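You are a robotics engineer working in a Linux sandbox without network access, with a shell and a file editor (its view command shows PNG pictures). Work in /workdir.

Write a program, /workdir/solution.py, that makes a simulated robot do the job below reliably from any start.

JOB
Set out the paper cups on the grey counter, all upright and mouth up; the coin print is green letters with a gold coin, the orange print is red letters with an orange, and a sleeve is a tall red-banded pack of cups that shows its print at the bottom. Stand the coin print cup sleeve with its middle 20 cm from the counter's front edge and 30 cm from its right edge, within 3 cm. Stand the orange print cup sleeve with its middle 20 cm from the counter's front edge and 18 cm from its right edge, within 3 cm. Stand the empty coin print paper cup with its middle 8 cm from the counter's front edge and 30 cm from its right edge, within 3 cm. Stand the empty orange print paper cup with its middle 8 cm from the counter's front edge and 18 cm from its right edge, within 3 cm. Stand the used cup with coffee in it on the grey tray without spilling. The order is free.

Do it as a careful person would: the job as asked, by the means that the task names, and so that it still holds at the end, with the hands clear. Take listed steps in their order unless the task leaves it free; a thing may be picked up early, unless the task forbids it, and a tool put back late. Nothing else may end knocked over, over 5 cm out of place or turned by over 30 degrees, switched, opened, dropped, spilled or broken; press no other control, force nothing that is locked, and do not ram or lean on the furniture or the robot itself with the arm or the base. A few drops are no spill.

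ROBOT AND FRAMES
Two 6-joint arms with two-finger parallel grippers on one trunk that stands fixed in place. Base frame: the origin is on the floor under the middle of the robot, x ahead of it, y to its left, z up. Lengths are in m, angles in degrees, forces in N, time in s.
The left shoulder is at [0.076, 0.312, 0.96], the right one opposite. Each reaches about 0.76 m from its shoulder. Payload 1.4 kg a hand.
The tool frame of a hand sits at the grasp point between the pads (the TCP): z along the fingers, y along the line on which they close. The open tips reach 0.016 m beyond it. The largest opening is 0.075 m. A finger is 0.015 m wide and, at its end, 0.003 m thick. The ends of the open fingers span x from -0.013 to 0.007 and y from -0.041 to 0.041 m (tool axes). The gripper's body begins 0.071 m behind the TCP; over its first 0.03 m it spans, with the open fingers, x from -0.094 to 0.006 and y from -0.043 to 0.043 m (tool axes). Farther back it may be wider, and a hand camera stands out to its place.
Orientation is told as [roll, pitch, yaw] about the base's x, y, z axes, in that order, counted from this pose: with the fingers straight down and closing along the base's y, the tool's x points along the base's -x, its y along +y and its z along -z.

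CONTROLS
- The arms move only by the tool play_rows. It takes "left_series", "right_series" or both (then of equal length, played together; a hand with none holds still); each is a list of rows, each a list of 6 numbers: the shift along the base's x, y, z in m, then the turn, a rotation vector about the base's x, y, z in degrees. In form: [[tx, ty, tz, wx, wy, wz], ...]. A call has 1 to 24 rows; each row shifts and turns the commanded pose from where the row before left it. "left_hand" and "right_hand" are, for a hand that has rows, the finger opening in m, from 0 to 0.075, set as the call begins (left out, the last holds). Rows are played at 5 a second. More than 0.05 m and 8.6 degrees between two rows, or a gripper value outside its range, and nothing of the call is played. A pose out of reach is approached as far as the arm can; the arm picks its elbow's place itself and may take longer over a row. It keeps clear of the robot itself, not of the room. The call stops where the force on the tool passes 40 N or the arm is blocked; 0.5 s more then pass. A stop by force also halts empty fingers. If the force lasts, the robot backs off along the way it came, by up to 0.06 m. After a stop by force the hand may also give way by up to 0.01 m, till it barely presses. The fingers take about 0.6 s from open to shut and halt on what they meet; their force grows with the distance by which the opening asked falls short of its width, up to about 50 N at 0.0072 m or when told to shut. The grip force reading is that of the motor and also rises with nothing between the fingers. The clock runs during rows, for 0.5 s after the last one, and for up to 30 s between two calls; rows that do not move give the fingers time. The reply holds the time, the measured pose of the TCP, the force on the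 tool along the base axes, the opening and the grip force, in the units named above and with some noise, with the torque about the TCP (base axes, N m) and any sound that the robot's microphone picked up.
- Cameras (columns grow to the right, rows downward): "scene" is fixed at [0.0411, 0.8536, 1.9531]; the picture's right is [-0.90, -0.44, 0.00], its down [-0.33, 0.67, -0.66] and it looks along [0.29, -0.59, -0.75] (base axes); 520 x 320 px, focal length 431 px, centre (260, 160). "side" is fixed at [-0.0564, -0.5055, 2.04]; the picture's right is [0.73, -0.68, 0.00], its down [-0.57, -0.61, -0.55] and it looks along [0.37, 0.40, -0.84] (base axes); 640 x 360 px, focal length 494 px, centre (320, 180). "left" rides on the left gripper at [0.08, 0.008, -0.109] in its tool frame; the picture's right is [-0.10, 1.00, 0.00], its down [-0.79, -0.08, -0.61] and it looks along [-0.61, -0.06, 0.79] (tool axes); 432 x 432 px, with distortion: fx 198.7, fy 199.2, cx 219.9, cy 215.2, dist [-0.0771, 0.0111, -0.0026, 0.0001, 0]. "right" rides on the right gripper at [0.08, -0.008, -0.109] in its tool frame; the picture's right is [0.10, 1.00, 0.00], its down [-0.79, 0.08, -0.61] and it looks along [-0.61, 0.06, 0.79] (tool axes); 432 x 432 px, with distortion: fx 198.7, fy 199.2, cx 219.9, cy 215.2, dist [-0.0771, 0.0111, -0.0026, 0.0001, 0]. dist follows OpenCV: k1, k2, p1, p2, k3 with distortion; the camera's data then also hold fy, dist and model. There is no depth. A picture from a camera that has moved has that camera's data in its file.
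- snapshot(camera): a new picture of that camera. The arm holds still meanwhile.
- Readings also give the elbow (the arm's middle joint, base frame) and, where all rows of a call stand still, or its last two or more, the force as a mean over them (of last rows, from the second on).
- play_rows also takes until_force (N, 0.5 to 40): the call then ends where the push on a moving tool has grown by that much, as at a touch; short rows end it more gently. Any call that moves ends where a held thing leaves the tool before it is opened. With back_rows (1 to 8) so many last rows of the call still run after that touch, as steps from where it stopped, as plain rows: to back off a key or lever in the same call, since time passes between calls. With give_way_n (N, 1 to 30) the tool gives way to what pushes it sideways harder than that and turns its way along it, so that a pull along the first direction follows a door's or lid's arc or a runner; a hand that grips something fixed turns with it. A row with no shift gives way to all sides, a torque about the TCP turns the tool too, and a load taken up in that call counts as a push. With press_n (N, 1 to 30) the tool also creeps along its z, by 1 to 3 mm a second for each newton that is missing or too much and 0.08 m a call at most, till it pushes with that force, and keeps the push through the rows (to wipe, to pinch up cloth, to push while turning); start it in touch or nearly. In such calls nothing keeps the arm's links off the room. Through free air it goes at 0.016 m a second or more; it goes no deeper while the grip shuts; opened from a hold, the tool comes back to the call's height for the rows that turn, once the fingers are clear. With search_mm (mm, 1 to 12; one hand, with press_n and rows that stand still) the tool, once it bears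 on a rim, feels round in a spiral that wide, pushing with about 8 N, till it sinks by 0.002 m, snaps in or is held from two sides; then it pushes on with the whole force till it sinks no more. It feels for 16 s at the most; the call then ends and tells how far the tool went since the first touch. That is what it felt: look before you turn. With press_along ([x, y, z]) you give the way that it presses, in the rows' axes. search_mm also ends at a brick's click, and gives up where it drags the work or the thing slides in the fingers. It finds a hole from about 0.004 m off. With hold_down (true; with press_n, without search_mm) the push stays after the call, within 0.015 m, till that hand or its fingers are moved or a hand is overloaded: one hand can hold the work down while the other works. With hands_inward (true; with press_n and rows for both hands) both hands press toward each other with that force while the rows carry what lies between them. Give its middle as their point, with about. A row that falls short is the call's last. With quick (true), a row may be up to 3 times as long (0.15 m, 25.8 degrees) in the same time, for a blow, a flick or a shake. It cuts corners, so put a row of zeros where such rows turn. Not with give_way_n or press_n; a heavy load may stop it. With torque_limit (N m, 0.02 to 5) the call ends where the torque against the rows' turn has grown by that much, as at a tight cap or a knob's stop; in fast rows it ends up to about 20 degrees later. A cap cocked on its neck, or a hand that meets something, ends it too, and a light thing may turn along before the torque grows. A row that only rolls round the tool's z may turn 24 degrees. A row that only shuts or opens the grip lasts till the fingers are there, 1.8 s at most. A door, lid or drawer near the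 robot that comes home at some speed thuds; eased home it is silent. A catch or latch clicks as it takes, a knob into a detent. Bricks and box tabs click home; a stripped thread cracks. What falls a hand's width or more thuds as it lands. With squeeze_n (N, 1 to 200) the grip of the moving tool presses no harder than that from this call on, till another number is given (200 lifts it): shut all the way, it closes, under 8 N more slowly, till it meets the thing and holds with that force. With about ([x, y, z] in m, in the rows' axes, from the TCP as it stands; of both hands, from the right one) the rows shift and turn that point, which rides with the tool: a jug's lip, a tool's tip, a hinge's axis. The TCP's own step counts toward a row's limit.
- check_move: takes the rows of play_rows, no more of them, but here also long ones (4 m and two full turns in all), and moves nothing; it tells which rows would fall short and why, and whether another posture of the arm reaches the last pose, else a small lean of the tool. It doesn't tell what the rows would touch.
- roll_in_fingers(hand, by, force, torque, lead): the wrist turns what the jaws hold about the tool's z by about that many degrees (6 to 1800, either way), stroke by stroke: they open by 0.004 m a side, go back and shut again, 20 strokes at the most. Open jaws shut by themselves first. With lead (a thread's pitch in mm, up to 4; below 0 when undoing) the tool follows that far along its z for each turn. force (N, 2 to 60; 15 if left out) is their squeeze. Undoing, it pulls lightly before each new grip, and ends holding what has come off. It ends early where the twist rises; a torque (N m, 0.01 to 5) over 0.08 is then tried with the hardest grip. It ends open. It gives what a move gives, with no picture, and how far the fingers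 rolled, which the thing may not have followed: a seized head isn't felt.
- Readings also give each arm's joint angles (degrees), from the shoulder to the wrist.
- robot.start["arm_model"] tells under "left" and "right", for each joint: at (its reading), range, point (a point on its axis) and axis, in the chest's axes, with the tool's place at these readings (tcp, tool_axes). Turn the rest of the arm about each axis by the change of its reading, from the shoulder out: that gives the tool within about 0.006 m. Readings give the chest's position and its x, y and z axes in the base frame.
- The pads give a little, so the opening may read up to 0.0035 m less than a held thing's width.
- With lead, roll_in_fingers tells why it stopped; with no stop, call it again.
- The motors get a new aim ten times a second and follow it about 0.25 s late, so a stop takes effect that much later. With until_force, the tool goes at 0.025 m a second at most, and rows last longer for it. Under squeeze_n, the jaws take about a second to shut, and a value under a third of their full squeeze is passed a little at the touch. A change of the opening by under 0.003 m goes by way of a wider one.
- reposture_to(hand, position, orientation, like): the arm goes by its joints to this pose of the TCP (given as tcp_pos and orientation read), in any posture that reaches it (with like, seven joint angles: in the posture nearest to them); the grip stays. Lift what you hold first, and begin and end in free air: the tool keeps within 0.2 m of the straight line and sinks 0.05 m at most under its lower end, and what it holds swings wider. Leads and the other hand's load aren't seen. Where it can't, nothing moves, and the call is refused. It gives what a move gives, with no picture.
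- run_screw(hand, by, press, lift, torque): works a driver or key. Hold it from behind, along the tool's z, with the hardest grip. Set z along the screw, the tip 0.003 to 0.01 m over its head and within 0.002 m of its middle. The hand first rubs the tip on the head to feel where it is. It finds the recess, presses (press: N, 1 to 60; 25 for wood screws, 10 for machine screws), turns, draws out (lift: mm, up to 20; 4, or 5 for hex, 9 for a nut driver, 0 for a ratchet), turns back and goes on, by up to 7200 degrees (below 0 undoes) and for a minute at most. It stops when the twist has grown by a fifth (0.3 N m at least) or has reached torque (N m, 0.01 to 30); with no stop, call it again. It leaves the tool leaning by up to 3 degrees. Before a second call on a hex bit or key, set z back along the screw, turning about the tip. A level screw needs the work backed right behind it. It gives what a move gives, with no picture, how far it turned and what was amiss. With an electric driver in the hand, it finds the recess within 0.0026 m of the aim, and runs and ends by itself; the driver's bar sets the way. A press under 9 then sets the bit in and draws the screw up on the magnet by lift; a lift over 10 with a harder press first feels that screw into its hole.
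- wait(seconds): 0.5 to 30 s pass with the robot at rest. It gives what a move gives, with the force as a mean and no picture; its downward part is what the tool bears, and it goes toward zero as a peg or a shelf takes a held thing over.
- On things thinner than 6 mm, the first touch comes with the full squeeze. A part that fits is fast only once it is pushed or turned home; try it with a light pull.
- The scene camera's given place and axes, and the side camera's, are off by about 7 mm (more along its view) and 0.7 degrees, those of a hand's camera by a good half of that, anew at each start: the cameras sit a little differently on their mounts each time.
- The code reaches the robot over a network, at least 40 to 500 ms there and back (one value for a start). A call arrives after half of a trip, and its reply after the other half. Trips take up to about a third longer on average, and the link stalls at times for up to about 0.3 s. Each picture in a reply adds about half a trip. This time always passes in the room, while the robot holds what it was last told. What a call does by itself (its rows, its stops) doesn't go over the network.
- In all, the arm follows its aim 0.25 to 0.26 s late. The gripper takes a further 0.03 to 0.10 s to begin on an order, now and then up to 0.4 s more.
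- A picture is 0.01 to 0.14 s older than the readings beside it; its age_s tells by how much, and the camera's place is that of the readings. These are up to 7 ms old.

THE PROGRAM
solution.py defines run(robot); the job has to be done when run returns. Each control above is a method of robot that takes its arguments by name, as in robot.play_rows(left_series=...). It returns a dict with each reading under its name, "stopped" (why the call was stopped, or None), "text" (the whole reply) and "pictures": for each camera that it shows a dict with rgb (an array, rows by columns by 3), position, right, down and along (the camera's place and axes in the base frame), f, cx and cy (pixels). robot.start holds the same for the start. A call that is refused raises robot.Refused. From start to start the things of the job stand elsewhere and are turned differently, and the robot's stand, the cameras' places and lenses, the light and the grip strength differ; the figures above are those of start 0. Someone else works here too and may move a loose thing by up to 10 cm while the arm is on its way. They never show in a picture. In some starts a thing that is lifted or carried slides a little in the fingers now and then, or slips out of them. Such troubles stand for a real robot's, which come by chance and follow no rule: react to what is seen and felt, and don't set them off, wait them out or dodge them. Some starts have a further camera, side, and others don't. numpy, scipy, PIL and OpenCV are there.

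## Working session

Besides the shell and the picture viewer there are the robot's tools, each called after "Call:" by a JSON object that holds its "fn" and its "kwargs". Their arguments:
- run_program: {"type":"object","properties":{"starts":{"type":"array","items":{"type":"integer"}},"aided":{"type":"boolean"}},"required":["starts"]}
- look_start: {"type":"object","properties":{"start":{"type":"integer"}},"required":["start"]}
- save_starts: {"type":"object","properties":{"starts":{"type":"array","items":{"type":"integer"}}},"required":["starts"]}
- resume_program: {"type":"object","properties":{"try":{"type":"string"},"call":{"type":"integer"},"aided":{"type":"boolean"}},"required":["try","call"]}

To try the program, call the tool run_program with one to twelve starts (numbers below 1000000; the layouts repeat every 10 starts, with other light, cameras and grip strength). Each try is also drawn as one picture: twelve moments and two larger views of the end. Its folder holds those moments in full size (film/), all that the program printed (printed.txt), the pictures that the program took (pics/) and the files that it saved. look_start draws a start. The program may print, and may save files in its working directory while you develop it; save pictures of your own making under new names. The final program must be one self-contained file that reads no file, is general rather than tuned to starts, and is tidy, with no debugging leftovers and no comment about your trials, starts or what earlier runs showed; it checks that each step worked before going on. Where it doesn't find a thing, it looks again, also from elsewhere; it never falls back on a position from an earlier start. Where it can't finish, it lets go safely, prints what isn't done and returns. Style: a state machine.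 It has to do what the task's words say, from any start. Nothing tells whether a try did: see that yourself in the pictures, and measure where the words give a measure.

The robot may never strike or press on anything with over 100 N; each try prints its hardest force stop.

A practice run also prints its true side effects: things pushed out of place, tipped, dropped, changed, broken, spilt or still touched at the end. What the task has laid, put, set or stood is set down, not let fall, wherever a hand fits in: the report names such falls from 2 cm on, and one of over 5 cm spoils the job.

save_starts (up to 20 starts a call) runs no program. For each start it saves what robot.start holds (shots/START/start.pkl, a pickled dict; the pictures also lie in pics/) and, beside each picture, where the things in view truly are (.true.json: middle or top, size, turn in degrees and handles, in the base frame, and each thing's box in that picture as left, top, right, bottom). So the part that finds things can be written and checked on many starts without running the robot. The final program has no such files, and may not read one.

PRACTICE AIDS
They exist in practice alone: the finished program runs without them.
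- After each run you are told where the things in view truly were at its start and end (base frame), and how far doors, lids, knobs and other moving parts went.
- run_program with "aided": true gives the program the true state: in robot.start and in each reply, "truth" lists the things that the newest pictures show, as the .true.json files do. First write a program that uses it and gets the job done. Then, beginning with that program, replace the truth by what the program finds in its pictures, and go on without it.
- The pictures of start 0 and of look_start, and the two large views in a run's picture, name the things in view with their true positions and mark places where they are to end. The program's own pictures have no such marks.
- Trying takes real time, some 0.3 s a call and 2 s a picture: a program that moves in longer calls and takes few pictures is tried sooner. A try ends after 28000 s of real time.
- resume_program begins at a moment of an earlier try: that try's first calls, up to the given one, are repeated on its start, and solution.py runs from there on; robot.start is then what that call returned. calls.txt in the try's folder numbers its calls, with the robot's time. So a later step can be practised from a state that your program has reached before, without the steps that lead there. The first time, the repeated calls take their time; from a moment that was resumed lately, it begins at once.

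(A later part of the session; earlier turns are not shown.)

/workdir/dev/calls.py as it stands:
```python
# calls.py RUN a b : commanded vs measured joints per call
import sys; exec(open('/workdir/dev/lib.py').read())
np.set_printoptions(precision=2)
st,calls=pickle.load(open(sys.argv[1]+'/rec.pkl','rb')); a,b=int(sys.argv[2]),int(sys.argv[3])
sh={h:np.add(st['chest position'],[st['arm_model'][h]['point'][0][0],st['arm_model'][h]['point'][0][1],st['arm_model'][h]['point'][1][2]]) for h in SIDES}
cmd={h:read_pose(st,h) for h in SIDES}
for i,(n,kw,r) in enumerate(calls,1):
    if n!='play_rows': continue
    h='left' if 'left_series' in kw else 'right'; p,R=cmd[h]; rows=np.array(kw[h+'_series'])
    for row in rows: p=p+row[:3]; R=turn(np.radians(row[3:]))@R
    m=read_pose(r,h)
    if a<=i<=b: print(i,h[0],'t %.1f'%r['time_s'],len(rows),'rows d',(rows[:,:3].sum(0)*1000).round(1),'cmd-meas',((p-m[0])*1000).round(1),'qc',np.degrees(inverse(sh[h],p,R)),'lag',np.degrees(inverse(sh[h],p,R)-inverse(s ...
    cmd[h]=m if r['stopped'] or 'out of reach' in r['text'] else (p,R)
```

```bash
cd /workdir; cat dev/rec.py; cat dev/brief.sh; ls runs | tail -30; cat solution.py | head -40
```

```text
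# ================= DEV ONLY: recorder and log =================
import pickle, time as _time, traceback
np.set_printoptions(precision=3, suppress=True, linewidth=200)
_LOG = open('log.txt', 'w')
def log(*a): print(*a, file=_LOG, flush=True)
def _mm(x): return (np.asarray(x) * 1000).round(1)
class _Rec:
    def __init__(s, robot): s.r = robot; s.start = robot.start; s.Refused = robot.Refused; s.calls = []; s.truth = {}; s.n = 0
    def _do(s, name, kw):
        r = getattr(s.r, name)(**kw); s.calls.append((name, kw, dict(r, pictures={c: {k: v for k, v in p.items() if k != 'rgb'} for c, p in r.get('pictures', {}).items()})))
        if r.get('heard') or r.get('stopped'): log('   !! call', len(s.calls), 'heard', r.get('heard'), 'stopped', r.get('stopped'))
        return r
    def play_rows(s, **kw): return s._do('play_rows', kw)
    def snapshot(s, **kw):
        r = s._do('snapshot', kw); s.n += 1
        for t in r.get('truth', []):
            if 'cup sleeve' in t['name'] or 'paper cup' in t['name']: s.truth.setdefault(s.n, []).append(t)
        return r
    def wait(s, **kw): return s._do('wait', kw)
def _wrap(cls, name, after):
    f = getattr(cls, name)
    def g(self, *a, **k):
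        r = f(self, *a, **k); after(self, r, *a, **k); return r
    setattr(cls, name, g)
def _err(w, t):
    T = [x for n in range(_R.n - 3, _R.n + 1) for x in _R.truth.get(n, []) if ('sleeve' in x['name']) == t.sleeve]
    if not T: return ''
    x = min(T[::-1], key=lambda x: round(np.linalg.norm(x['centre'][:2] - w.xy(t)), 2))
    return 'err %s z %.1f tilt %s' % (_mm(w.xy(t) - x['centre'][:2]), 1000 * (x['centre'][2] - x['size'][2] / 2 - 0.9), x.get('tilt'))
def _state(self, r):
    log('== ->', r.name, 't=%.1f' % self.arms.reply['time_s'], 'call', len(_R.calls), 'real %.0f' % (_time.time() - _T0))
    w = self.world
    if r is State.PLAN and self.move is None or r in (State.REACH, State.END):
        for t in w.things: log('     %-14s' % t.role, w.xy(t), w.from_edges(w.xy(t)) if 'counter' in w.belief.index else '', t.inks, '%.2f' % t.coffee, _err(w, t))
        log('     tray', w.tray, 'counter', w.belief['counter'] if 'counter' in w.belief.index else None, [np.degrees(w.belief[h][:6]).round(1) for h in SIDES])
    if r is State.REACH:
        m = self.move; log('   MOVE', m.thing.role, m.side, 'dip', m.grip.dip, 'head', np.degrees(m.path[[0, -1], 2]), 'to', m.path[-1, :2], 'n', len(m.path), 'cost %.1f' % m.cost)
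    if self.move and r in (State.LIFT, State.RELEASE, State.WITHDRAW): log('   width', self.arms.width(self.move.side), self.arms.reply[self.move.side + '_grasp_force'])
for _s in State:
    if _s is not State.END: _wrap(Job, _s.name.lower(), _state)
def _look(self, r, *cams):
    views, shift = r
    for v in views: log('   look #%d' % (_R.n - len(views) + views.index(v) + 1), v.name, 'stray', _mm(v.stray[:3]), np.degrees(v.stray[3:]).round(1), ' '.join('%s:%.2f/%.2f' % (k if isinstance(k, str) else k.role[0] + k.role.split()[-1][0], *x) for k, x in v.support.items()))
    if shift: log('   SHIFT', shift)
    if self.move and len(cams) < 2: log('      target', _err(self.world, self.move.thing), 'miss', _mm(self.miss(0.0)[2]) if self.load is None else '')
_wrap(Job, 'look', _look)
def _line(self, r, side, tcp, axes, pace, within=0):
    a, A = self.pose(side); ahead = unit(np.cross(axes[:, 1], UP))
    log('   line', side[0], 'off', _mm([(a - tcp) @ ahead, (a - tcp) @ axes[:, 1], (a - tcp)[2]]), np.degrees(turn_of(A @ axes.T)).round(1), 'lead', np.degrees(self.lead[side]).round(1), 'w', self.width(side), 'F', self.reply[side + '_wrist_force'])
_wrap(Arms, 'line', _line)
def _follow(self, r, side, path, pace):
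    if pace == STEADY: q = np.atleast_2d(path)[-1]; log('      leg off', _mm(forward(0, self.joints(side))[0] - forward(0, q)[0]), 'w', self.width(side))
_wrap(Arms, 'follow', _follow)
_wrap(Scene, 'find_held', lambda self, r, view, thing, o: log('   held: moved by', _mm(r[0] - self.foot(thing)), 'foot z %.1f' % (1000 * (r[0][2] - 0.9)), 'clear %.2f' % r[1]))
_wrap(Scene, 'survey', lambda self, r, views: log('   survey', r, len(views), [' '.join('%.2f' % x[1] for x in v.support.values()) for v in views]))
_wrap(Scene, 'discover', lambda self, r, views: log('   discover', [(t.sleeve, self.xy(t)) for t in self.things]))
_wrap(Planner, 'transfer', lambda self, r, thing, target, margin: log('   margin', margin))
_m = Scene.match
def _match(self, views, thing, xy, radius=0.012):
    r = _m(self, views, thing, xy, radius)
    if thing in self.things and np.array_equal(xy, self.xy(thing)) and r.sight >= 0.45 and r.quality < 0.95: log('      weak/shifted', thing.role, 'q %.2f sight %.2f' % (r.quality, r.sight), _mm(r.xy - xy))
    return r
Scene.match = _match
def run(robot):
    global _R, _T0
    _R = _Rec(robot); _T0 = _time.time()
    try: Job(_R).run()
    except Exception: log(traceback.format_exc()); print(traceback.format_exc()[-600:])
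    finally:
        if type(robot).__name__ != 'Replay': pickle.dump((dict(robot.start, pictures={c: {k: v for k, v in p.items() if k != 'rgb'} for c, p in robot.start['pictures'].items()}), _R.calls), open('rec.pkl', 'wb'))
#!/bin/bash
# brief.sh RUNDIR.. : short story of a run
for d in "$@"; do echo "##### $d"; grep -E "MOVE|SHIFT|!!|survey|-> END|Error|RECOVER" $d/log.txt | cut -c1-130; cat $d/printed.txt | cut -c1-250; done
007_start3
007_start5
008_start0
009_start0
010_start0
011_start0
012_start0
012_start21
013_start22
013_start23
013_start24
013_start25
013_start26
013_start27
013_start28
013_start29
014_start27
015_start24
015_start25
015_start27
015_start28
015_start30
015_start31
015_start32
015_start33
015_start35
015_start36
015_start37
015_start39
016_start39
def run(robot):
    def g(w, **k):
        r = robot.play_rows(right_series=[[0.]*6]*7, right_hand=w, **k)
        print(w, k, '->', r['right_gripper_width'], r['right_grasp_force'], r.get('heard', ''), r['stopped'] or '')
        return r['right_gripper_width'] > 0.0742
    def regrip():
        print('-- regrip'); g(0.045, squeeze_n=20); return g(0.075)
    print(robot.start['right_gripper_width'], robot.start['right_grasp_force'])
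    g(0.075, squeeze_n=200) or g(0.075)
    regrip() or g(0.045, squeeze_n=20) or g(0.075)
    g(0.045, squeeze_n=26); g(0.075)
    for sq in (8, 12, 16):
        print('-- weak', sq); g(0.045, squeeze_n=sq)
        g(0.075) or g(0.075, squeeze_n=200) or g(0.072) or g(0.075) or g(0.045, squeeze_n=30) or g(0.075)
    for sq in (24, 28, 35):
        g(0.045, squeeze_n=sq); g(0.075)
```

```bash
cd /workdir; cat dev/p3b_find.py; cat runs/016_start39/printed.txt; python3 dev/calls.py runs/015_start39 195 240 260 | cut -c1-330 | grep -v snapshot | head -60
```

```text
# ---------------------------------------------------------------- finding and following things

COFFEE = "used cup"
PLAIN, CLEAR, FAINT = 0.85, 0.72, 0.4   # qualities of a match: beyond doubt, good enough, and no match
NUDGE = 0.13                            # how far from its last place a thing is looked for
PLAY = 0.003                            # a held thing's rim is this much wider than the opening reads


class Scene(World):
    """The world together with the searches that fill it and keep it up to date."""

    def discover(self, views):
        """Searches the work area afresh for two sleeves and three cups; what shows poorly is left out."""
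        self.things = []
        for sleeve in (True, True, False, False, False):
            thing = Thing(sleeve)
            match = self.search(views, thing, grid(*WORK_AREA, 0.008))
            if match.quality > CLEAR and match.sight > 0.5:
                self.things.append(thing)
                self.put(thing, match.xy, 0.03)

    def edge_line(self, views, origin, yaws, outward, span):
        """The best of the counter edges at these yaws: its distance out from the origin, its yaw and its score."""
        distances = np.arange(0.03, 0.36, 0.002)
        out = level_direction(yaws + outward)[:, None, None]
        along = np.cross(UP, out)
        points = at_height(origin, COUNTER_Z) + distances[:, None, None] * out + np.linspace(*span, 30)[:, None] * along
        total = 0
        for view in views:
            uv, normal = view.normals(points, along, out)
            inside = ramp(read(view.light, view.project(points - 0.015 * out)), 0.5, 0.75)
            score = ((view.edge_strength(uv, normal, BRIGHT_INSIDE)[1] * inside - 0.2) * self.in_sight(view, points)).mean(-1)
            total = total + ndimage.maximum_filter1d(score, 3) + 0.2 * score
        k, i = np.unravel_index(np.argmax(total), total.shape)
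        return distances[i], yaws[k], total[k, i]

    def find_counter(self, views):
        """Finds the counter's front and right edges, outward from the things; returns whether both are plain."""
        places = np.array([self.xy(thing) for thing in self.things])
        origin = places.min(0) + 0.02
        ahead, yaw, front = self.edge_line(views, origin, np.radians(np.arange(-8, 8.1, 0.5)), np.pi, (-0.33, 0.0))
        aside, _, right = self.edge_line(views, origin, yaw + np.radians([-1, 0, 1]), -np.pi / 2, (0.02 - ahead, 0.36 - ahead))
        self.belief.reset("counter", [*(origin - flat_turn(yaw) @ (ahead, aside)), yaw], [0.02, 0.02, 0.05])
        return min(front, right) > 0.5

    def find_tray(self, views):
        """Finds the tray as a dull grey rectangle on the lighter counter; returns whether it is plain."""
        step, xs, ys = 0.01, (0.2, 0.95), (-0.3, 0.95)
        places = grid(xs, ys, step)
        spots, dull, sight = np.array([at_height(places, COUNTER_Z + z) for z in (0, TRAY_RIM)]), 0.0, 0.0
        for view in views:
            uv, seen = view.project(spots), self.in_sight(view, spots).all(0)
            dull = dull + seen * (read(view.grey, uv) * (2 * ramp(read(view.light, uv), 0.9, 0.72) - 1)).min(0)
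            sight = sight + seen
        dull = dull / (sight + 0.3)
        if "counter" in self.belief.index:
            dull *= self.from_edges(places).min(1) > 0.01
        shape = np.unique(places[:, 1]).size, -1
        stencil, best = patch(np.zeros(2), 0.3, step), (-np.inf, None)
        for yaw in np.radians(np.arange(-20, 20.1, 2)):
            room = rectangle_room(stencil @ flat_turn(yaw), TRAY_HALF)
            weight = np.where(room > 0, 1 + 2 * (room < 0.04), -3.0 * (room > -0.04)).reshape(61, 61)
            score = cv2.filter2D(dull.reshape(shape), -1, weight / np.abs(weight).sum(), borderType=cv2.BORDER_CONSTANT).ravel()
            best = max(best, (score.max(), (*places[np.argmax(score)], yaw)))
        plain, tray = best[0] > 0.35, np.array(best[1])
        if plain and (self.tray is None or np.linalg.norm(tray[:2] - self.tray[:2]) > 0.025):
            self.tray = tray
        return plain

    def read_prints(self, view):
        """Adds what this view shows of each thing's inks and of dark coffee in its mouth."""
        for thing in self.standing():
            if view.support.get(thing, (0, 0))[1] > 0.55:
                foot = self.foot(thing)
                facing = np.arctan2(*(view.eye - foot)[1::-1])
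                heights = np.linspace(0.038, 0.057, 8)[:, None, None]
                wall = foot + heights * UP + wall_radius(heights) * level_direction(facing + np.linspace(-1.1, 1.1, 30))
                sharp = min(view.focal[0] / np.linalg.norm(view.eye - foot) / 600, 1.0) ** 2
                inks = read(view.inks, view.project(wall)) * self.in_sight(view, wall, thing)[..., None]
                thing.inks += sharp * inks.mean((0, 1))
                mouth = at_height(patch(foot[:2], 0.02, 0.004), thing.floor + CUP_HEIGHT)
                dark = ramp(read(view.light, view.project(mouth)), 0.4, 0.25) * self.in_sight(view, mouth, thing)
                thing.coffee = max(thing.coffee, dark.mean())

    def name_things(self):
        """Gives each thing its role, by the coffee and the green ink seen; returns whether that is beyond doubt."""
        def green(thing):
            return thing.inks[0] / (thing.inks.sum() + 0.01)

        used, *cups = sorted((thing for thing in self.things if not thing.sleeve), key=lambda thing: -thing.coffee)
        used.role, sure = COFFEE, used.coffee > cups[0].coffee + 0.15
        for kind, pair in (("cup", cups), ("sleeve", [thing for thing in self.things if thing.sleeve])):
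            orange, coin = sorted(pair, key=green)
            orange.role, coin.role = "orange " + kind, "coin " + kind
            sure &= green(coin) > 2 * green(orange) + 0.1
        return sure

    def survey(self, views):
        """Works out the whole layout from these views; returns what could not be made out, or None."""
        for count, view in enumerate(views, 1):
            if count > 1:
                self.align(view)
            self.fit(views[:count], COARSE)
        self.discover(views)
        self.fit(views, COARSE)
        if len(self.things) < 5 or sum(thing.sleeve for thing in self.things) != 2:
            return "two upright sleeves and three upright cups"
        if not self.find_counter(views):
            return "the counter's edges"
        self.fit(views, COARSE)
        self.tray = None
        if not self.find_tray(views):
            return "the tray"
        for thing in self.things:
            self.put(thing, self.xy(thing), 0.03)
        self.fit(views)
        for view in views:
            self.read_prints(view)
        return None if self.name_things() else "the prints and the coffee"

    def shift_of(self, views, thing):
        """Checks a thing's place; where it has gone, takes on the new one. Returns how far, inf if it is lost."""
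        old = self.xy(thing)
        views = [view for view in views if view.eye[2] > COUNTER_Z + 0.12 or np.linalg.norm(view.eye[:2] - old) < 0.28]
        here = self.match(views, thing, old, radius=0.003)
        if here.sight < 0.45 or here.quality > PLAIN:
            return 0.0
        there = self.search(views, thing, patch(old, NUDGE, 0.006))
        if there.sight < 0.45 or there.quality < max(CLEAR, here.quality + 0.3):
            return np.inf if here.quality < FAINT else 0.0
        self.put(thing, there.xy, 0.01)
        return np.linalg.norm(there.xy - old)

    def settle(self, views):
        """Fits new views with and without a coarse search first, and keeps what puts more outline on edges."""
        fits = []
        for search in (True, False):
            self.belief.value = self.belief.mean.copy()
            for view in views:
                view.stray = np.zeros(6)
                if search and view.name in SIDES:
                    self.align(view)
            self.fit(views, COARSE)
            support = sum(share * (trust - 0.3) for view in views for share, trust in view.support.values())
            fits.append((support, self.belief.value, [view.stray for view in views]))
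        _, self.belief.value, strays = max(fits, key=lambda fit: fit[0])
        for view, stray in zip(views, strays):
            view.stray = stray
        self.fit(views, FINE[-1:])

    def track(self, views):
        """Takes in new views; returns the farthest that a thing has been moved, inf if one is lost."""
        self.settle(views)
        shift = max(self.shift_of(views, thing) for thing in self.standing())
        if shift:
            self.fit(views, COARSE)
        self.belief.accept()
        return shift

    def hold(self, thing, foot):
        """Takes a thing to be in a hand, with its foot at this point."""
        self.put(thing, foot[:2], 0.01)
        thing.floor, thing.held = foot[2], True

    def find_held(self, view, thing, opening):
        """Where the foot of the thing in this view's hand is, and how clearly its outline shows there."""
        foot, across = self.foot(thing), view.tool[1][:, 1]
        frame = np.array([np.cross(across, UP), across, UP])
        squash = max(1 - (opening + PLAY) / (2 * RIM_RADIUS), 0)   # the fingers press a cup oval
        for spans, step in ((((-15, 15), (-5, 5), (-45, 10)), 1.25), (((-2, 2),) * 3, 0.5)):
            points, tangents, outward, sort = outline(view.eye, foot, self.height(thing))
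            points = points - squash * np.outer((points - foot) @ across, across)
            seen = view.shows(view.project(points))
            normal = view.normals(points[seen], tangents[seen], outward[seen])[1]
            shifts = np.array(list(itertools.product(*(np.arange(low, high + 0.1, step) for low, high in spans)))) @ frame / 1000
            uv = view.project(points[seen] + shifts[:, None])
            score = (view.edge_strength(uv, normal, sort[seen])[1] * view.shows(uv)).sum(1) / max(seen.sum(), 20)
            best = np.argmax(score - 4 * np.linalg.norm(shifts, axis=1))
            foot = foot + shifts[best]
        return foot, score[best]
0.073 16.1
0.075 {'squeeze_n': 200} -> 0.073 15.7  
0.075 {} -> 0.073 15.9  
-- regrip
0.045 {'squeeze_n': 20} -> 0.073 16.1  
0.075 {} -> 0.073 15.8  
0.045 {'squeeze_n': 20} -> 0.073 16.0  
0.075 {} -> 0.073 16.2  
0.045 {'squeeze_n': 26} -> 0.0687 22.3  
0.075 {} -> 0.0748 0.1  
-- weak 8
0.045 {'squeeze_n': 8} -> 0.07 5.5  
0.075 {} -> 0.0748 0.2  
-- weak 12
0.045 {'squeeze_n': 12} -> 0.0692 11.3  
0.075 {} -> 0.0752 0.1  
-- weak 16
0.045 {'squeeze_n': 16} -> 0.0693 11.6  
0.075 {} -> 0.0751 0.0  
0.045 {'squeeze_n': 24} -> 0.0685 19.9  
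0.075 {} -> 0.0751 0.0  
0.045 {'squeeze_n': 28} -> 0.0643 24.4 crack 
0.075 {} -> 0.0749 0.0  
0.045 {'squeeze_n': 35} -> 0.0586 30.8  
0.075 {} -> 0.0744 0.0  
197 r t 290.9 6 rows d [121.3 -26.1 -78.3] cmd-meas [ 3.2 -3.2 -0.9] qc [-17.68  31.82  69.77  26.09  66.1  -31.63] lag [-0.32  0.79 -0.61 -0.63  0.58 -0.29] F [-6.3, 4.4, -1.7] 0.075  time_s: 290.9
left_tcp_pos: [0.2298, 0.3159, 1.1309]
left_orientation: [0.3, -49.7, 4.5]
left_wrist_force: [-0.1, -0.2, 0.0]
left_torque: [0.01, -0.03, -0.05]
left_gripper_width: 0.075
left_grasp_force: 0.0
left_joint angles: [-5.8, -45.2, 0.0, 105.3, 70.1, 89
200 r t 294.4 7 rows d [  5.8  12.9 -87.6] cmd-meas [-0.3  1.  -8.2] qc [-15.77  34.92  84.18   8.66  63.86 -30.57] lag [ 0.19  0.51  0.58 -0.33 -0.51  0.05] F [-0.6, -0.9, 2.5] 0.075  time_s: 294.4
left_tcp_pos: [0.2298, 0.3159, 1.1309]
left_orientation: [0.3, -49.7, 4.5]
left_wrist_force: [0.0, 0.1, 0.1]
left_torque: [0.03, 0.0, -0.06]
left_gripper_width: 0.075
left_grasp_force: 0.1
left_joint angles: [-5.8, -45.2, 0.0, 105.3, 70.1, 89.3, 
203 r t 297.7 7 rows d [ 10.7  16.8 -12.4] cmd-meas [ 0.9  2.5 -8.5] qc [-13.5   36.64  85.26   2.62  62.   -27.22] lag [ 0.33  0.9   0.18 -0.51 -0.3   0.25] F [-0.3, 0.1, 2.1] 0.075  time_s: 297.7
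left_tcp_pos: [0.2298, 0.3159, 1.1309]
left_orientation: [0.3, -49.7, 4.5]
left_wrist_force: [-0.4, 0.7, -0.4]
left_torque: [0.0, 0.0, 0.02]
left_gripper_width: 0.075
left_grasp_force: 0.1
left_joint angles: [-5.8, -45.2, 0.0, 105.3, 70.1, 89.3, 
206 r t 300.8 6 rows d [13.5 11.8  6.6] cmd-meas [ 2.2  1.5 -3.4] qc [-11.81  38.1   82.24   1.44  60.72 -25.27] lag [ 0.25  0.45  0.23 -1.2  -0.31  0.16] F [-3.1, -0.6, 0.2] 0.075  time_s: 300.8
left_tcp_pos: [0.2298, 0.3159, 1.1309]
left_orientation: [0.3, -49.7, 4.5]
left_wrist_force: [-0.7, 0.2, -0.3]
left_torque: [-0.01, -0.02, -0.05]
left_gripper_width: 0.075
left_grasp_force: 0.0
left_joint angles: [-5.8, -45.2, 0.0, 105.3, 70.1, 8
207 r t 302.4 4 rows d [ 6.8 10.4 -1. ] cmd-meas [ 2.5  1.4 -3.4] qc [-10.46  39.07  81.2    0.21  59.53 -23.87] lag [ 0.28  0.57 -0.27 -0.37 -0.54  0.16] F [-2.4, -0.1, 0.1] 0.075  time_s: 302.4
left_tcp_pos: [0.2298, 0.3159, 1.1309]
left_orientation: [0.3, -49.7, 4.5]
left_wrist_force: [0.0, 0.5, -0.1]
left_torque: [0.0, 0.0, -0.02]
left_gripper_width: 0.075
left_grasp_force: 0.1
left_joint angles: [-5.8, -45.2, 0.0, 105.3, 70.1, 89.3, 
208 r t 304.1 4 rows d [ 6.4  9.6 -1.1] cmd-meas [ 2.8  2.3 -2.4] qc [ -9.2   40.23  79.44   0.34  58.3  -22.69] lag [ 0.3   0.86 -1.    0.25 -0.19  0.35] F [-8.9, 0.4, 0.2] 0.075  time_s: 304.1
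left_tcp_pos: [0.2298, 0.3159, 1.1309]
left_orientation: [0.3, -49.7, 4.5]
left_wrist_force: [0.6, -0.1, -0.4]
left_torque: [-0.01, -0.04, 0.0]
left_gripper_width: 0.075
left_grasp_force: 0.0
left_joint angles: [-5.8, -45.2, 0.0, 105.3, 70.1, 89.
211 r t 307.6 7 rows d [0. 0. 0.] cmd-meas [ 2.1  2.1 -2.9] qc [ -9.2   40.23  79.44   0.34  58.3  -22.69] lag [ 0.27  0.75 -0.77  0.31 -0.13 -0.08] F [-3.6, -0.7, 0.0] 0.0729  time_s: 307.6
left_tcp_pos: [0.2298, 0.3159, 1.1309]
left_orientation: [0.3, -49.7, 4.5]
left_wrist_force: [-0.6, 1.0, 0.9]
left_mean force: [-0.11, 0.2, -0.2]
left_torque: [-0.03, 0.02, 0.02]
left_gripper_width: 0.075
left_grasp_force: 0.1
left_joint angles: 
212 r t 309.4 5 rows d [-2.5 -0.5 32.9] cmd-meas [ 1.3  1.  19.4] qc [ -9.42  37.55  77.21   3.78  59.   -22.78] lag [ 0.04 -1.44 -0.62 -0.48  0.51 -0.19] F [-0.2, 0.0, -4.4] 0.0729  time_s: 309.4
left_tcp_pos: [0.2298, 0.3159, 1.1309]
left_orientation: [0.3, -49.7, 4.5]
```

```bash
cd /workdir; for d in runs/01[2-5]_*; do [ -f $d/log.txt ] && { echo "$d: $(grep -A1 -E '^== -> LIFT' $d/log.txt | grep width | awk '{printf "%s/%s ", $2, $3}')"; }; done; dev/brief.sh runs/015_start27 runs/015_start33
```

```text
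runs/012_start0: 0.062/3.1 0.0696/16.8 0.0586/3.5 0.0711/16.6 0.0588/3.4 
runs/012_start21: 0.0581/3.3 0.0725/15.4 0.0726/16.2 0.0592/3.5 0.0591/3.3 
runs/013_start22: 0.0582/3.8 0.0619/2.1 0.0612/2.9 0.0715/17.1 0.0715/16.8 
runs/013_start23: 0.0585/4.1 0.0629/1.8 0.0587/4.3 0.0709/17.1 0.0718/18.6 
runs/013_start24: 0.0597/3.1 0.0619/1.9 0.0724/16.5 0.0592/2.9 0.0579/4.7 0.0591/3.4 0.0713/15.9 
runs/013_start25: 0.0585/3.4 0.0629/2.6 0.0632/2.2 0.072/15.2 0.0709/18.0 
runs/013_start26: 0.0616/2.7 0.0715/16.6 0.07/17.0 0.0578/4.2 0.0579/4.4 
runs/013_start27: 0.0577/4.1 0.0589/2.8 0.0578/3.7 0.0618/2.3 
runs/013_start28: 0.0592/2.8 0.0611/12.7 0.0583/3.3 0.0724/16.3 
runs/013_start29: 0.0592/3.4 0.0626/1.9 0.0591/4.4 0.0717/16.3 0.0717/16.2 
runs/014_start27: 
runs/015_start24: 0.0607/2.3 0.0629/2.0 
runs/015_start25: 0.0575/13.2 0.0628/2.0 0.0637/2.0 0.0721/18.3 0.0707/17.6 
runs/015_start27: 0.0549/5.6 0.0627/1.8 0.0618/2.8 0.0704/16.9 0.0718/17.0 0.0706/16.1 
runs/015_start28: 0.0592/3.1 0.0597/3.6 0.0584/3.3 0.0725/15.7 0.0727/16.0 0.0727/15.3 
runs/015_start30: 0.0611/2.9 0.0704/16.0 0.059/4.1 0.0715/17.9 0.0587/4.0 
runs/015_start31: 0.0599/3.0 
runs/015_start32: 0.0606/2.5 0.0581/3.8 
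runs/015_start33: 0.0582/3.4 0.0628/1.3 0.0569/3.6 0.0619/2.5 0.0718/19.0 0.0716/18.5 
runs/015_start35: 0.0615/2.0 0.059/4.2 0.0624/2.6 0.0719/17.8 0.0705/17.7 
runs/015_start36: 0.0617/2.9 0.0725/16.8 
runs/015_start37: 0.0586/3.6 0.0581/4.8 0.0605/3.1 0.0703/17.3 0.0702/17.3 
runs/015_start39: 0.0594/3.5 0.0584/4.1 0.0616/2.4 0.0722/17.4 0.0729/16.1 
##### runs/015_start27
   survey None 7 ['0.75 0.74 0.81 0.85 0.81 0.87', '0.72 0.72 0.81 0.74 0.75', '0.77 0.76 0.81 0.81 0.69 0.87', '0.73 0.70 0.78 0.
   MOVE coin cup right dip 45 head [52.5 52.5] to [ 0.385 -0.132] n 8 cost 2.6
   MOVE used cup left dip 32 head [-7.5  0. ] to [0.52  0.175] n 14 cost 17.1
   MOVE orange cup right dip 32 head [15.  37.5] to [ 0.386 -0.25 ] n 21 cost 18.6
   MOVE coin sleeve right dip 13 head [30. 75.] to [ 0.505 -0.13 ] n 14 cost 36.8
   SHIFT inf
== -> RECOVER t=293.6 call 173 real 2707
   SHIFT inf
   MOVE coin sleeve right dip 13 head [ 7.5 75. ] to [ 0.505 -0.13 ] n 14 cost 37.4
   MOVE orange sleeve right dip 13 head [45. 60.] to [ 0.505 -0.25 ] n 11 cost 39.1
== -> END t=440.3 call 276 real 3022
All five things stand in their places.
##### runs/015_start33
   survey None 7 ['0.74 0.73 0.80 0.75 0.77 0.73', '0.73 0.69 0.77 0.81 0.63', '0.74 0.73 0.83 0.86 0.74 0.87', '0.72 0.72 0.76 0.
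   MOVE coin cup right dip 45 head [7.5 7.5] to [ 0.432 -0.08 ] n 6 cost 1.9
   MOVE used cup left dip 45 head [-22.5   0. ] to [0.593 0.219] n 14 cost 8.2
== -> RECOVER t=105.6 call 81 real 384
   MOVE used cup left dip 45 head [-45.  -52.5] to [0.593 0.219] n 13 cost 11.0
   SHIFT 0.02334523505985753
   MOVE used cup left dip 45 head [-67.5 -52.5] to [0.593 0.219] n 13 cost 12.1
   SHIFT inf
   SHIFT inf
   MOVE used cup left dip 45 head [-15.   0.] to [0.593 0.219] n 13 cost 13.1
   MOVE orange cup right dip 32 head [22.5 45. ] to [ 0.433 -0.202] n 17 cost 14.8
   MOVE coin sleeve right dip 13 head [37.5 82.5] to [ 0.552 -0.081] n 10 cost 34.1
   MOVE orange sleeve right dip 13 head [52.5 67.5] to [ 0.553 -0.201] n 7 cost 33.5
== -> END t=484.2 call 290 real 3055
All five things stand in their places.
```

```bash
cd /workdir; grep -n "" runs/015_start33/log.txt | sed -n '/call 6[0-9] /,/call 17[0-9] /p' | cut -c1-190 | head -150
```

```text
110:== -> APPROACH t=90.2 call 66 real 310
111:      weak/shifted orange sleeve q 0.64 sight 0.79 [-1.5  3. ]
112:      weak/shifted coin sleeve q 0.95 sight 1.00 [0. 0.]
113:      weak/shifted used cup q 0.93 sight 1.00 [-3.   1.5]
114:   look #36 left stray [ 0.3  0.1 -0.7] [ 0.4  0.3 -0.3] os:0.24/0.76 cs:0.25/0.72 cc:0.58/0.80 uc:1.00/0.75 oc:0.35/0.78
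115:   look #37 scene stray [0. 0. 0.] [-0.  0.  0.] os:0.79/0.67 cs:1.00/0.75 oc:0.53/0.74 counter:0.30/0.78
116:      target err [ 3.2 -0.9] z -0.5 tilt 0 miss [-63.2  -0.6  12.6]
117:   line l off [-2.2  0.2 -2.4] [-0.  -0.2  0.1] lead [-0.   0.1 -0.4  0.1 -0.   0. ] w 0.0748 F [-5.6, 1.9, -1.0]
118:      weak/shifted orange sleeve q 0.68 sight 0.79 [-1.5  1.5]
119:      weak/shifted coin sleeve q 0.95 sight 0.93 [0. 0.]
120:   look #38 left stray [-0.6 -0.6 -0.3] [ 0.4  0.3 -0.2] os:0.25/0.75 cs:0.11/0.60 cc:0.48/0.81 uc:1.00/0.72
121:   look #39 scene stray [ 0.   0.1 -0. ] [0. 0. 0.] os:0.79/0.71 cs:0.93/0.73 oc:0.52/0.73 counter:0.49/0.79
122:      target err [ 3.2 -0.5] z -0.5 tilt 0 miss [-42.7  -1.3  -2.2]
123:   line l off [ 1.1 -1.1  2.1] [-0.3 -0.  -0. ] lead [ 0.   0.1 -0.1 -0.1  0.1  0.1] w 0.0748 F [-4.8, 3.1, -2.8]
124:   line l off [ 0.9  0.6 -1. ] [0.1 0.1 0.2] lead [-0.  -0.1  0.1 -0.2  0.   0.2] w 0.0748 F [-5.5, 4.3, -1.0]
125:   line l off [ 0.5  0.3 -1.4] [ 0.1 -0.2 -0.2] lead [-0.  -0.2  0.   0.1  0.  -0. ] w 0.0748 F [-6.1, 4.0, 0.3]
126:      weak/shifted orange sleeve q 0.64 sight 0.65 [0. 0.]
127:      weak/shifted coin sleeve q 0.84 sight 0.82 [ 1.5 -1.5]
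128:   look #40 left stray [-0.9 -0.2 -0.1] [0.4 0.1 0. ] os:0.34/0.72 uc:0.76/0.74 counter:0.14/0.86
129:   look #41 scene stray [ 0.1 -0.   0. ] [-0. -0.  0.] os:0.65/0.67 cs:0.82/0.71 uc:0.15/0.82 oc:0.24/0.77 counter:0.44/0.80
130:      target err [0.7 1.4] z -0.5 tilt 0 miss [ 2.9 -0.4 -1.2]
131:== -> GRASP t=99.1 call 76 real 343
132:== -> LIFT t=102.2 call 77 real 355
133:   width 0.0628 1.3
134:   line l off [ 0.3  0.  -1.7] [-0.2  0.3 -0.1] lead [-0.1 -0.3 -0.4 -0.4  0.2 -0. ] w 0.056 F [1.7, -1.4, 2.2]
135:      weak/shifted coin sleeve q 0.83 sight 0.73 [0. 0.]
136:   look #42 left stray [ 0.5 -2.2 -1.2] [ 0.3  0.1 -0.1] os:0.65/0.73 counter:0.14/0.86
137:   look #43 scene stray [ 0.  -0.   0.1] [-0. -0.  0.] os:0.41/0.58 cs:0.73/0.71 counter:0.30/0.74
138:      target err [0.1 2.3] z 27.5 tilt 1 miss 
139:   held: moved by [ 1.6 -0.7 -8.8] foot z 26.0 clear 0.81
140:== -> RECOVER t=105.6 call 81 real 384
141:      weak/shifted coin sleeve q 0.80 sight 0.74 [0. 0.]
142:   look #44 left stray [ 0.6 -1.7 -1. ] [ 0.3  0.1 -0.1] os:0.65/0.71 oc:0.13/0.82 counter:0.14/0.86
143:   look #45 scene stray [ 0.  -0.   0.1] [-0. -0.  0.] os:0.41/0.57 cs:0.74/0.71 counter:0.30/0.74
144:      target err [ 4.2 -0.4] z 27.5 tilt 1 miss 
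145:   held: moved by [ 0.7 -1.6  0. ] foot z 25.4 clear 0.82
146:== -> SET_DOWN t=108.1 call 84 real 397
147:   line l off [ 0.1  1.2 -0.1] [0.1 0.2 0.2] lead [-0.1 -0.6 -0.3 -1.   0.1  0.1] w 0.056 F [-1.3, 1.0, -2.7]
148:   line l off [-0.8 -0.7  1.1] [-0.1 -0.2 -0.1] lead [-0.  -0.3 -0.6 -0.8  0.1  0.1] w 0.056 F [5.3, -3.0, 0.0]
149:== -> RELEASE t=113.2 call 87 real 415
150:   width 0.056 5.5
151:== -> WITHDRAW t=115.4 call 88 real 422
152:   width 0.075 0.1
153:   line l off [-0.5 -0.1  1. ] [ 0.1 -0.  -0.1] lead [-0.  -0.1  0.  -0.   0.  -0.1] w 0.075 F [4.9, -2.9, 1.0]
154:   line l off [-0.5 -0.3 -1.3] [0.3 0.1 0. ] lead [ 0.  -0.2  0.  -0.1 -0.1 -0.1] w 0.075 F [2.8, 0.8, -0.3]
155:   line l off [ 0.2  0.8 -0.3] [ 0.1 -0.  -0.1] lead [ 0.  -0.2  0.  -0.1 -0.1 -0.2] w 0.075 F [5.6, -2.5, 1.4]
156:      weak/shifted orange sleeve q 0.62 sight 0.77 [0.  1.5]
157:      weak/shifted coin sleeve q 0.94 sight 1.00 [0. 0.]
158:   look #46 left stray [ 1.1  2.  -1. ] [ 0.1  0.3 -0.1] os:0.30/0.77 cs:0.40/0.77 cc:0.55/0.79 uc:1.00/0.81 oc:0.15/0.84
159:   look #47 scene stray [ 0.   0.1 -0. ] [0. 0. 0.] os:0.77/0.68 cs:1.00/0.73 oc:0.47/0.74 counter:0.25/0.78
160:      target err [2.5 2.1] z 27.5 tilt 1 miss [-63.1   2.8  19.5]
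161:== -> RETREAT t=152.2 call 93 real 1955
162:== -> PLAN t=157.9 call 94 real 1966
163:   look #48 left stray [-0.6  0.9  1. ] [-0.2 -0.6 -0.1] os:0.91/0.72 cs:0.87/0.70 cc:0.50/0.79 uc:1.00/0.77 oc:0.71/0.64
164:   look #49 right stray [-0.8 -0.3  1. ] [ 0.8 -0.5 -0.1] os:1.00/0.76 cs:1.00/0.73 cc:1.00/0.82 uc:0.55/0.84 oc:1.00/0.68 counter:0.93/0.87
165:   look #50 scene stray [0.2 0.1 0.1] [-0. -0.  0.] os:1.00/0.74 cs:1.00/0.75 cc:0.63/0.74 uc:1.00/0.70 oc:0.98/0.77 counter:0.56/0.77
166:   margin 0.018
167:== -> REACH t=157.9 call 97 real 1975
168:     orange sleeve  [ 0.65 -0.25] [0.297 0.13 ] [0.   0.64] 0.00 err [ 3.  -1.6] z -0.0 tilt 0
169:     coin sleeve    [ 0.701 -0.01 ] [0.349 0.369] [0.244 0.036] 0.00 err [ 2.1 -0.1] z 0.5 tilt 0
170:     coin cup       [ 0.435 -0.079] [0.083 0.301] [0.401 0.151] 0.00 err [ 2.3 -0.2] z -0.5 tilt 0
171:     used cup       [0.559 0.016] [0.207 0.396] [0.    0.663] 0.22 err [ 1.8 -0.6] z -0.5 tilt 0
172:     orange cup     [ 0.676 -0.107] [0.324 0.273] [0.    0.617] 0.00 err [ 3.3 -1.5] z -0.5 tilt 0
173:     tray [0.68 0.27 0.07] counter [ 0.354 -0.381  0.005] [array([ 0.2,  1.2, -2. ,  0.6, -0.1,  1.6]), array([ 0.1,  0.9, -0.8,  2.5,  0.2, -0.7])]
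174:   MOVE used cup left dip 45 head [-45.  -52.5] to [0.593 0.219] n 13 cost 11.0
175:      weak/shifted orange sleeve q 0.82 sight 1.29 [ 1.5 -3. ]
176:      weak/shifted orange cup q 0.71 sight 0.60 [-1.5  3. ]
177:   look #51 left stray [-0.   2.1  1.1] [0.2 0.2 0.3] os:0.91/0.68 cs:0.97/0.71 cc:1.00/0.79 uc:1.00/0.74 oc:0.68/0.57 counter:0.41/0.87
178:   look #52 scene stray [0.1 0.1 0. ] [ 0. -0.  0.] os:0.38/0.51 cs:0.55/0.69
179:   SHIFT 0.02334523505985753
180:      target err [ 1.7 -0.6] z -0.5 tilt 0 miss [-225.4   32.   180.3]
181:== -> RETREAT t=163.9 call 100 real 1992
182:== -> PLAN t=168.5 call 101 real 1999
183:   look #53 left stray [-1.   1.1  0.2] [-0.2 -0.7 -0. ] os:0.91/0.72 cs:0.87/0.70 cc:0.47/0.78 uc:1.00/0.78 oc:0.73/0.63
184:   look #54 right stray [-0.8 -0.2  0.7] [ 0.8 -0.5 -0.1] os:1.00/0.76 cs:1.00/0.74 cc:1.00/0.82 uc:0.55/0.85 oc:1.00/0.56 counter:0.93/0.87
185:   look #55 scene stray [0.2 0.1 0.2] [-0. -0.  0.] os:1.00/0.73 cs:1.00/0.74 cc:0.63/0.72 uc:1.00/0.72 oc:1.00/0.68 counter:0.57/0.73
186:   margin 0.018
187:== -> REACH t=168.5 call 104 real 2011
188:     orange sleeve  [ 0.651 -0.251] [0.297 0.13 ] [0.   0.64] 0.00 err [ 4.  -2.7] z -0.0 tilt 0
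189:     coin sleeve    [ 0.702 -0.011] [0.349 0.369] [0.244 0.036] 0.00 err [ 3.3 -1.1] z 0.5 tilt 0
190:     coin cup       [ 0.436 -0.08 ] [0.083 0.301] [0.401 0.151] 0.00 err [ 3.4 -0.9] z -0.5 tilt 0
191:     used cup       [0.559 0.016] [0.206 0.396] [0.    0.663] 0.22 err [ 2.1 -1.5] z -0.5 tilt 0
192:     orange cup     [ 0.683 -0.113] [0.329 0.267] [0.    0.617] 0.00 err [ 9.7 -7.7] z -0.5 tilt 0
193:     tray [0.68 0.27 0.07] counter [ 0.355 -0.382  0.005] [array([ 0.2,  1.3, -2.2,  0.7, -0.1,  1.5]), array([ 0. ,  1. , -0.9,  2.5,  0.3, -0.7])]
194:   MOVE used cup left dip 45 head [-67.5 -52.5] to [0.593 0.219] n 13 cost 12.1
195:      weak/shifted coin sleeve q 0.90 sight 1.21 [ 1.5 -1.5]
196:   look #56 left stray [1.5 0.5 0.4] [0.1 0.1 0.5] os:0.39/0.66 cs:1.00/0.67 cc:1.00/0.79 uc:1.00/0.68 oc:0.68/0.76 counter:0.86/0.87
197:   look #57 scene stray [0.1 0.1 0. ] [ 0. -0.  0.] cs:0.21/0.50
198:      target err [ 2.2 -1.5] z -0.5 tilt 0 miss [-221.2  -43.3  190.9]
199:      weak/shifted orange sleeve q 0.85 sight 1.34 [-1.5  3. ]
200:   look #58 left stray [4.2 0.1 1.5] [0.5 0.3 0.3] os:0.85/0.68 cs:0.51/0.73 cc:1.00/0.78 uc:1.00/0.74 oc:0.56/0.69 counter:0.44/0.84
201:   look #59 scene stray [-0.  -0.1  0. ] [-0.  0. -0.] os:0.49/0.70 cs:0.16/0.39 counter:0.57/0.81
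202:      target err [ 2.2 -1.7] z -0.5 tilt 0 miss [-71.6   2.7  90.8]
203:      leg off [-1.8  0.3 -1.2] w 0.075
204:   line l off [-1.  -1.6 -1.2] [ 0.   0.3 -0.2] lead [-0.2  0.2 -0.4  0.3 -0.  -0.1] w 0.075 F [-3.5, 2.2, 0.3]
205:== -> APPROACH t=182.2 call 111 real 2045
206:      weak/shifted orange sleeve q 0.95 sight 0.84 [0. 0.]
207:      weak/shifted coin sleeve q 0.33 sight 0.55 [ 1.5 -1.5]
208:   look #60 left stray [ 2.4 -0.1  1. ] [0.4 0.  0.4] os:0.41/0.74 cs:0.28/0.83 cc:0.68/0.77 uc:1.00/0.73 counter:0.29/0.86
209:   look #61 scene stray [ 0.1 -0.   0.1] [-0. -0.  0.] os:0.84/0.73 cs:0.55/0.64 counter:0.60/0.78
210:   SHIFT inf
211:      target err [ 2.9 -5.7] z -0.5 tilt 0 miss [-65.2  -2.3  10.5]
212:== -> WITHDRAW t=182.2 call 113 real 2050
213:   width 0.075 0.1
214:   line l off [0.3 0.2 2.4] [ 0.1  0.1 -0.1] lead [-0.1  0.1  0.1 -0.3 -0.  -0.1] w 0.075 F [-6.3, 2.4, -2.4]
215:   line l off [ 0.6  0.3 -1. ] [-0.1 -0.   0.1] lead [-0.1  0.   0.  -0.  -0.  -0. ] w 0.075 F [2.3, -0.5, -0.3]
216:   line l off [-0.4 -0.7 -2.1] [0.1 0.3 0. ] lead [-0.1 -0.  -0.1 -0.  -0.  -0. ] w 0.075 F [0.0, -0.5, -1.9]
217:      weak/shifted orange sleeve q 0.87 sight 0.80 [0. 0.]
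218:      weak/shifted coin sleeve q 0.31 sight 0.49 [0. 0.]
219:   look #62 left stray [ 2.2 -0.3  0.4] [0.4 0.2 0.4] os:0.53/0.73 cs:0.30/0.78 cc:0.74/0.79 uc:1.00/0.75 counter:0.29/0.87
220:   look #63 scene stray [ 0.1 -0.   0.1] [-0. -0.  0.] os:0.80/0.72 cs:0.49/0.60 counter:0.59/0.79
221:   SHIFT inf
222:      target err [ 2.7 -5. ] z -0.5 tilt 0 miss [-64.7  -3.2  19.8]
223:== -> RETREAT t=187.5 call 118 real 2066
224:== -> PLAN t=193.0 call 119 real 2077
225:   look #64 left stray [-1.2 -0.4  0.6] [-0.3 -0.6 -0.4] os:0.91/0.73 cs:0.87/0.68 cc:0.53/0.82 uc:1.00/0.78 oc:0.71/0.63
226:   look #65 right stray [-0.7 -0.3  0.6] [ 0.7 -0.5 -0.1] os:1.00/0.75 cs:1.00/0.73 cc:1.00/0.82 uc:0.56/0.85 oc:1.00/0.72 counter:0.93/0.87
227:   look #66 scene stray [0.2 0.  0.2] [-0. -0.  0.] os:1.00/0.74 cs:1.00/0.74 cc:0.61/0.75 uc:1.00/0.72 oc:1.00/0.74 counter:0.56/0.73
228:   margin 0.018
229:== -> REACH t=193.0 call 122 real 2487
230:     orange sleeve  [ 0.651 -0.251] [0.297 0.13 ] [0.   0.64] 0.00 err [ 4.2 -3. ] z -0.0 tilt 0
231:     coin sleeve    [ 0.702 -0.011] [0.35  0.369] [0.244 0.036] 0.00 err [ 3.4 -1.1] z 0.5 tilt 0
232:     coin cup       [ 0.436 -0.081] [0.083 0.301] [0.401 0.151] 0.00 err [ 2.9 -1.5] z -0.5 tilt 0
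233:     used cup       [0.559 0.015] [0.207 0.396] [0.    0.663] 0.22 err [ 2.  -1.9] z -0.5 tilt 0
234:     orange cup     [ 0.679 -0.109] [0.326 0.272] [0.    0.617] 0.00 err [ 6.1 -3.8] z -0.5 tilt 0
235:     tray [0.68 0.27 0.07] counter [ 0.354 -0.382  0.005] [array([ 0.1,  1.4, -2.7,  1.2,  0.1,  1.4]), array([ 0.1,  1. , -1. ,  2.5,  0.3, -0.6])]
236:   MOVE used cup left dip 45 head [-15.   0.] to [0.593 0.219] n 13 cost 13.1
237:      weak/shifted orange sleeve q 0.75 sight 1.48 [ 3. -3.]
238:   look #67 left stray [ 0.1 -0.3 -1.2] [-0.1  0.2 -0.1] os:1.00/0.73 cs:0.55/0.75 cc:0.47/0.78 uc:1.00/0.72 oc:0.63/0.67 counter:0.10/0.86
239:   look #68 scene stray [0.1 0.1 0. ] [ 0. -0.  0.] os:0.48/0.42 cs:0.71/0.70
240:      target err [ 2.1 -1.9] z -0.5 tilt 0 miss [-177.9  137.2  173.6]
241:   look #69 left stray [ 0.1  0.3 -0.4] [0.2 0.1 0. ] os:0.62/0.73 cs:0.73/0.76 cc:0.66/0.80 uc:1.00/0.68 oc:0.60/0.81 counter:0.20/0.86
242:   look #70 scene stray [0.3 0.1 0.1] [ 0. -0.  0.] os:0.49/0.65 cs:1.00/0.74 uc:0.58/0.68 oc:0.44/0.71 counter:0.10/0.86
243:      target err [ 1.8 -2. ] z -0.5 tilt 0 miss [-74.8   2.9  89.8]
244:      leg off [-2.1 -0.  -0.9] w 0.075
245:   line l off [-2.  -0.6 -0.9] [ 0.1  0.5 -0.1] lead [ 0.   0.1 -0.2 -0.4  0.   0.1] w 0.075 F [-4.7, 2.2, 0.9]
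246:== -> APPROACH t=263.7 call 129 real 2542
247:      weak/shifted orange sleeve q 0.81 sight 0.81 [0. 0.]
248:      weak/shifted coin sleeve q 0.94 sight 1.00 [0. 0.]
249:      weak/shifted used cup q 0.92 sight 1.24 [-1.5  0. ]
250:   look #71 left stray [-1.9 -0.2 -0.4] [ 0.   0.2 -0.3] os:0.24/0.70 cs:0.30/0.72 cc:0.58/0.82 uc:1.00/0.76 oc:0.19/0.83
251:   look #72 scene stray [0.1 0.1 0.1] [-0. -0.  0.] os:0.81/0.68 cs:1.00/0.75 uc:0.24/0.50 oc:0.65/0.73 counter:0.20/0.71
252:      target err [ 7.8 -2.7] z -0.5 tilt 0 miss [-70.1  -2.5  11.1]
253:   line l off [ 3.8 -0.1  3.2] [-0.6 -0.7 -0. ] lead [-0.1  0.   0.  -0.   0.1  0. ] w 0.075 F [-4.7, 2.4, -1.2]
254:      weak/shifted orange sleeve q 0.66 sight 0.74 [-3.  3.]
255:      weak/shifted coin sleeve q 0.94 sight 0.92 [0. 0.]
256:   look #73 left stray [-1.2 -1.2 -0.8] [ 0.   0.3 -0.1] os:0.47/0.72 cs:0.20/0.67 cc:0.40/0.82 uc:1.00/0.77
257:   look #74 scene stray [0.  0.  0.1] [-0. -0.  0.] os:0.74/0.67 cs:0.92/0.73 oc:0.47/0.73 counter:0.31/0.73
258:      target err [ 7.6 -3.3] z -0.5 tilt 0 miss [-35.4  -0.3   2.7]
259:   line l off [ 0.6 -1.5 -0.7] [-0.   0.  -0.1] lead [-0.  -0.1  0.2 -0.   0.2  0. ] w 0.075 F [-9.8, 5.5, -2.7]
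```

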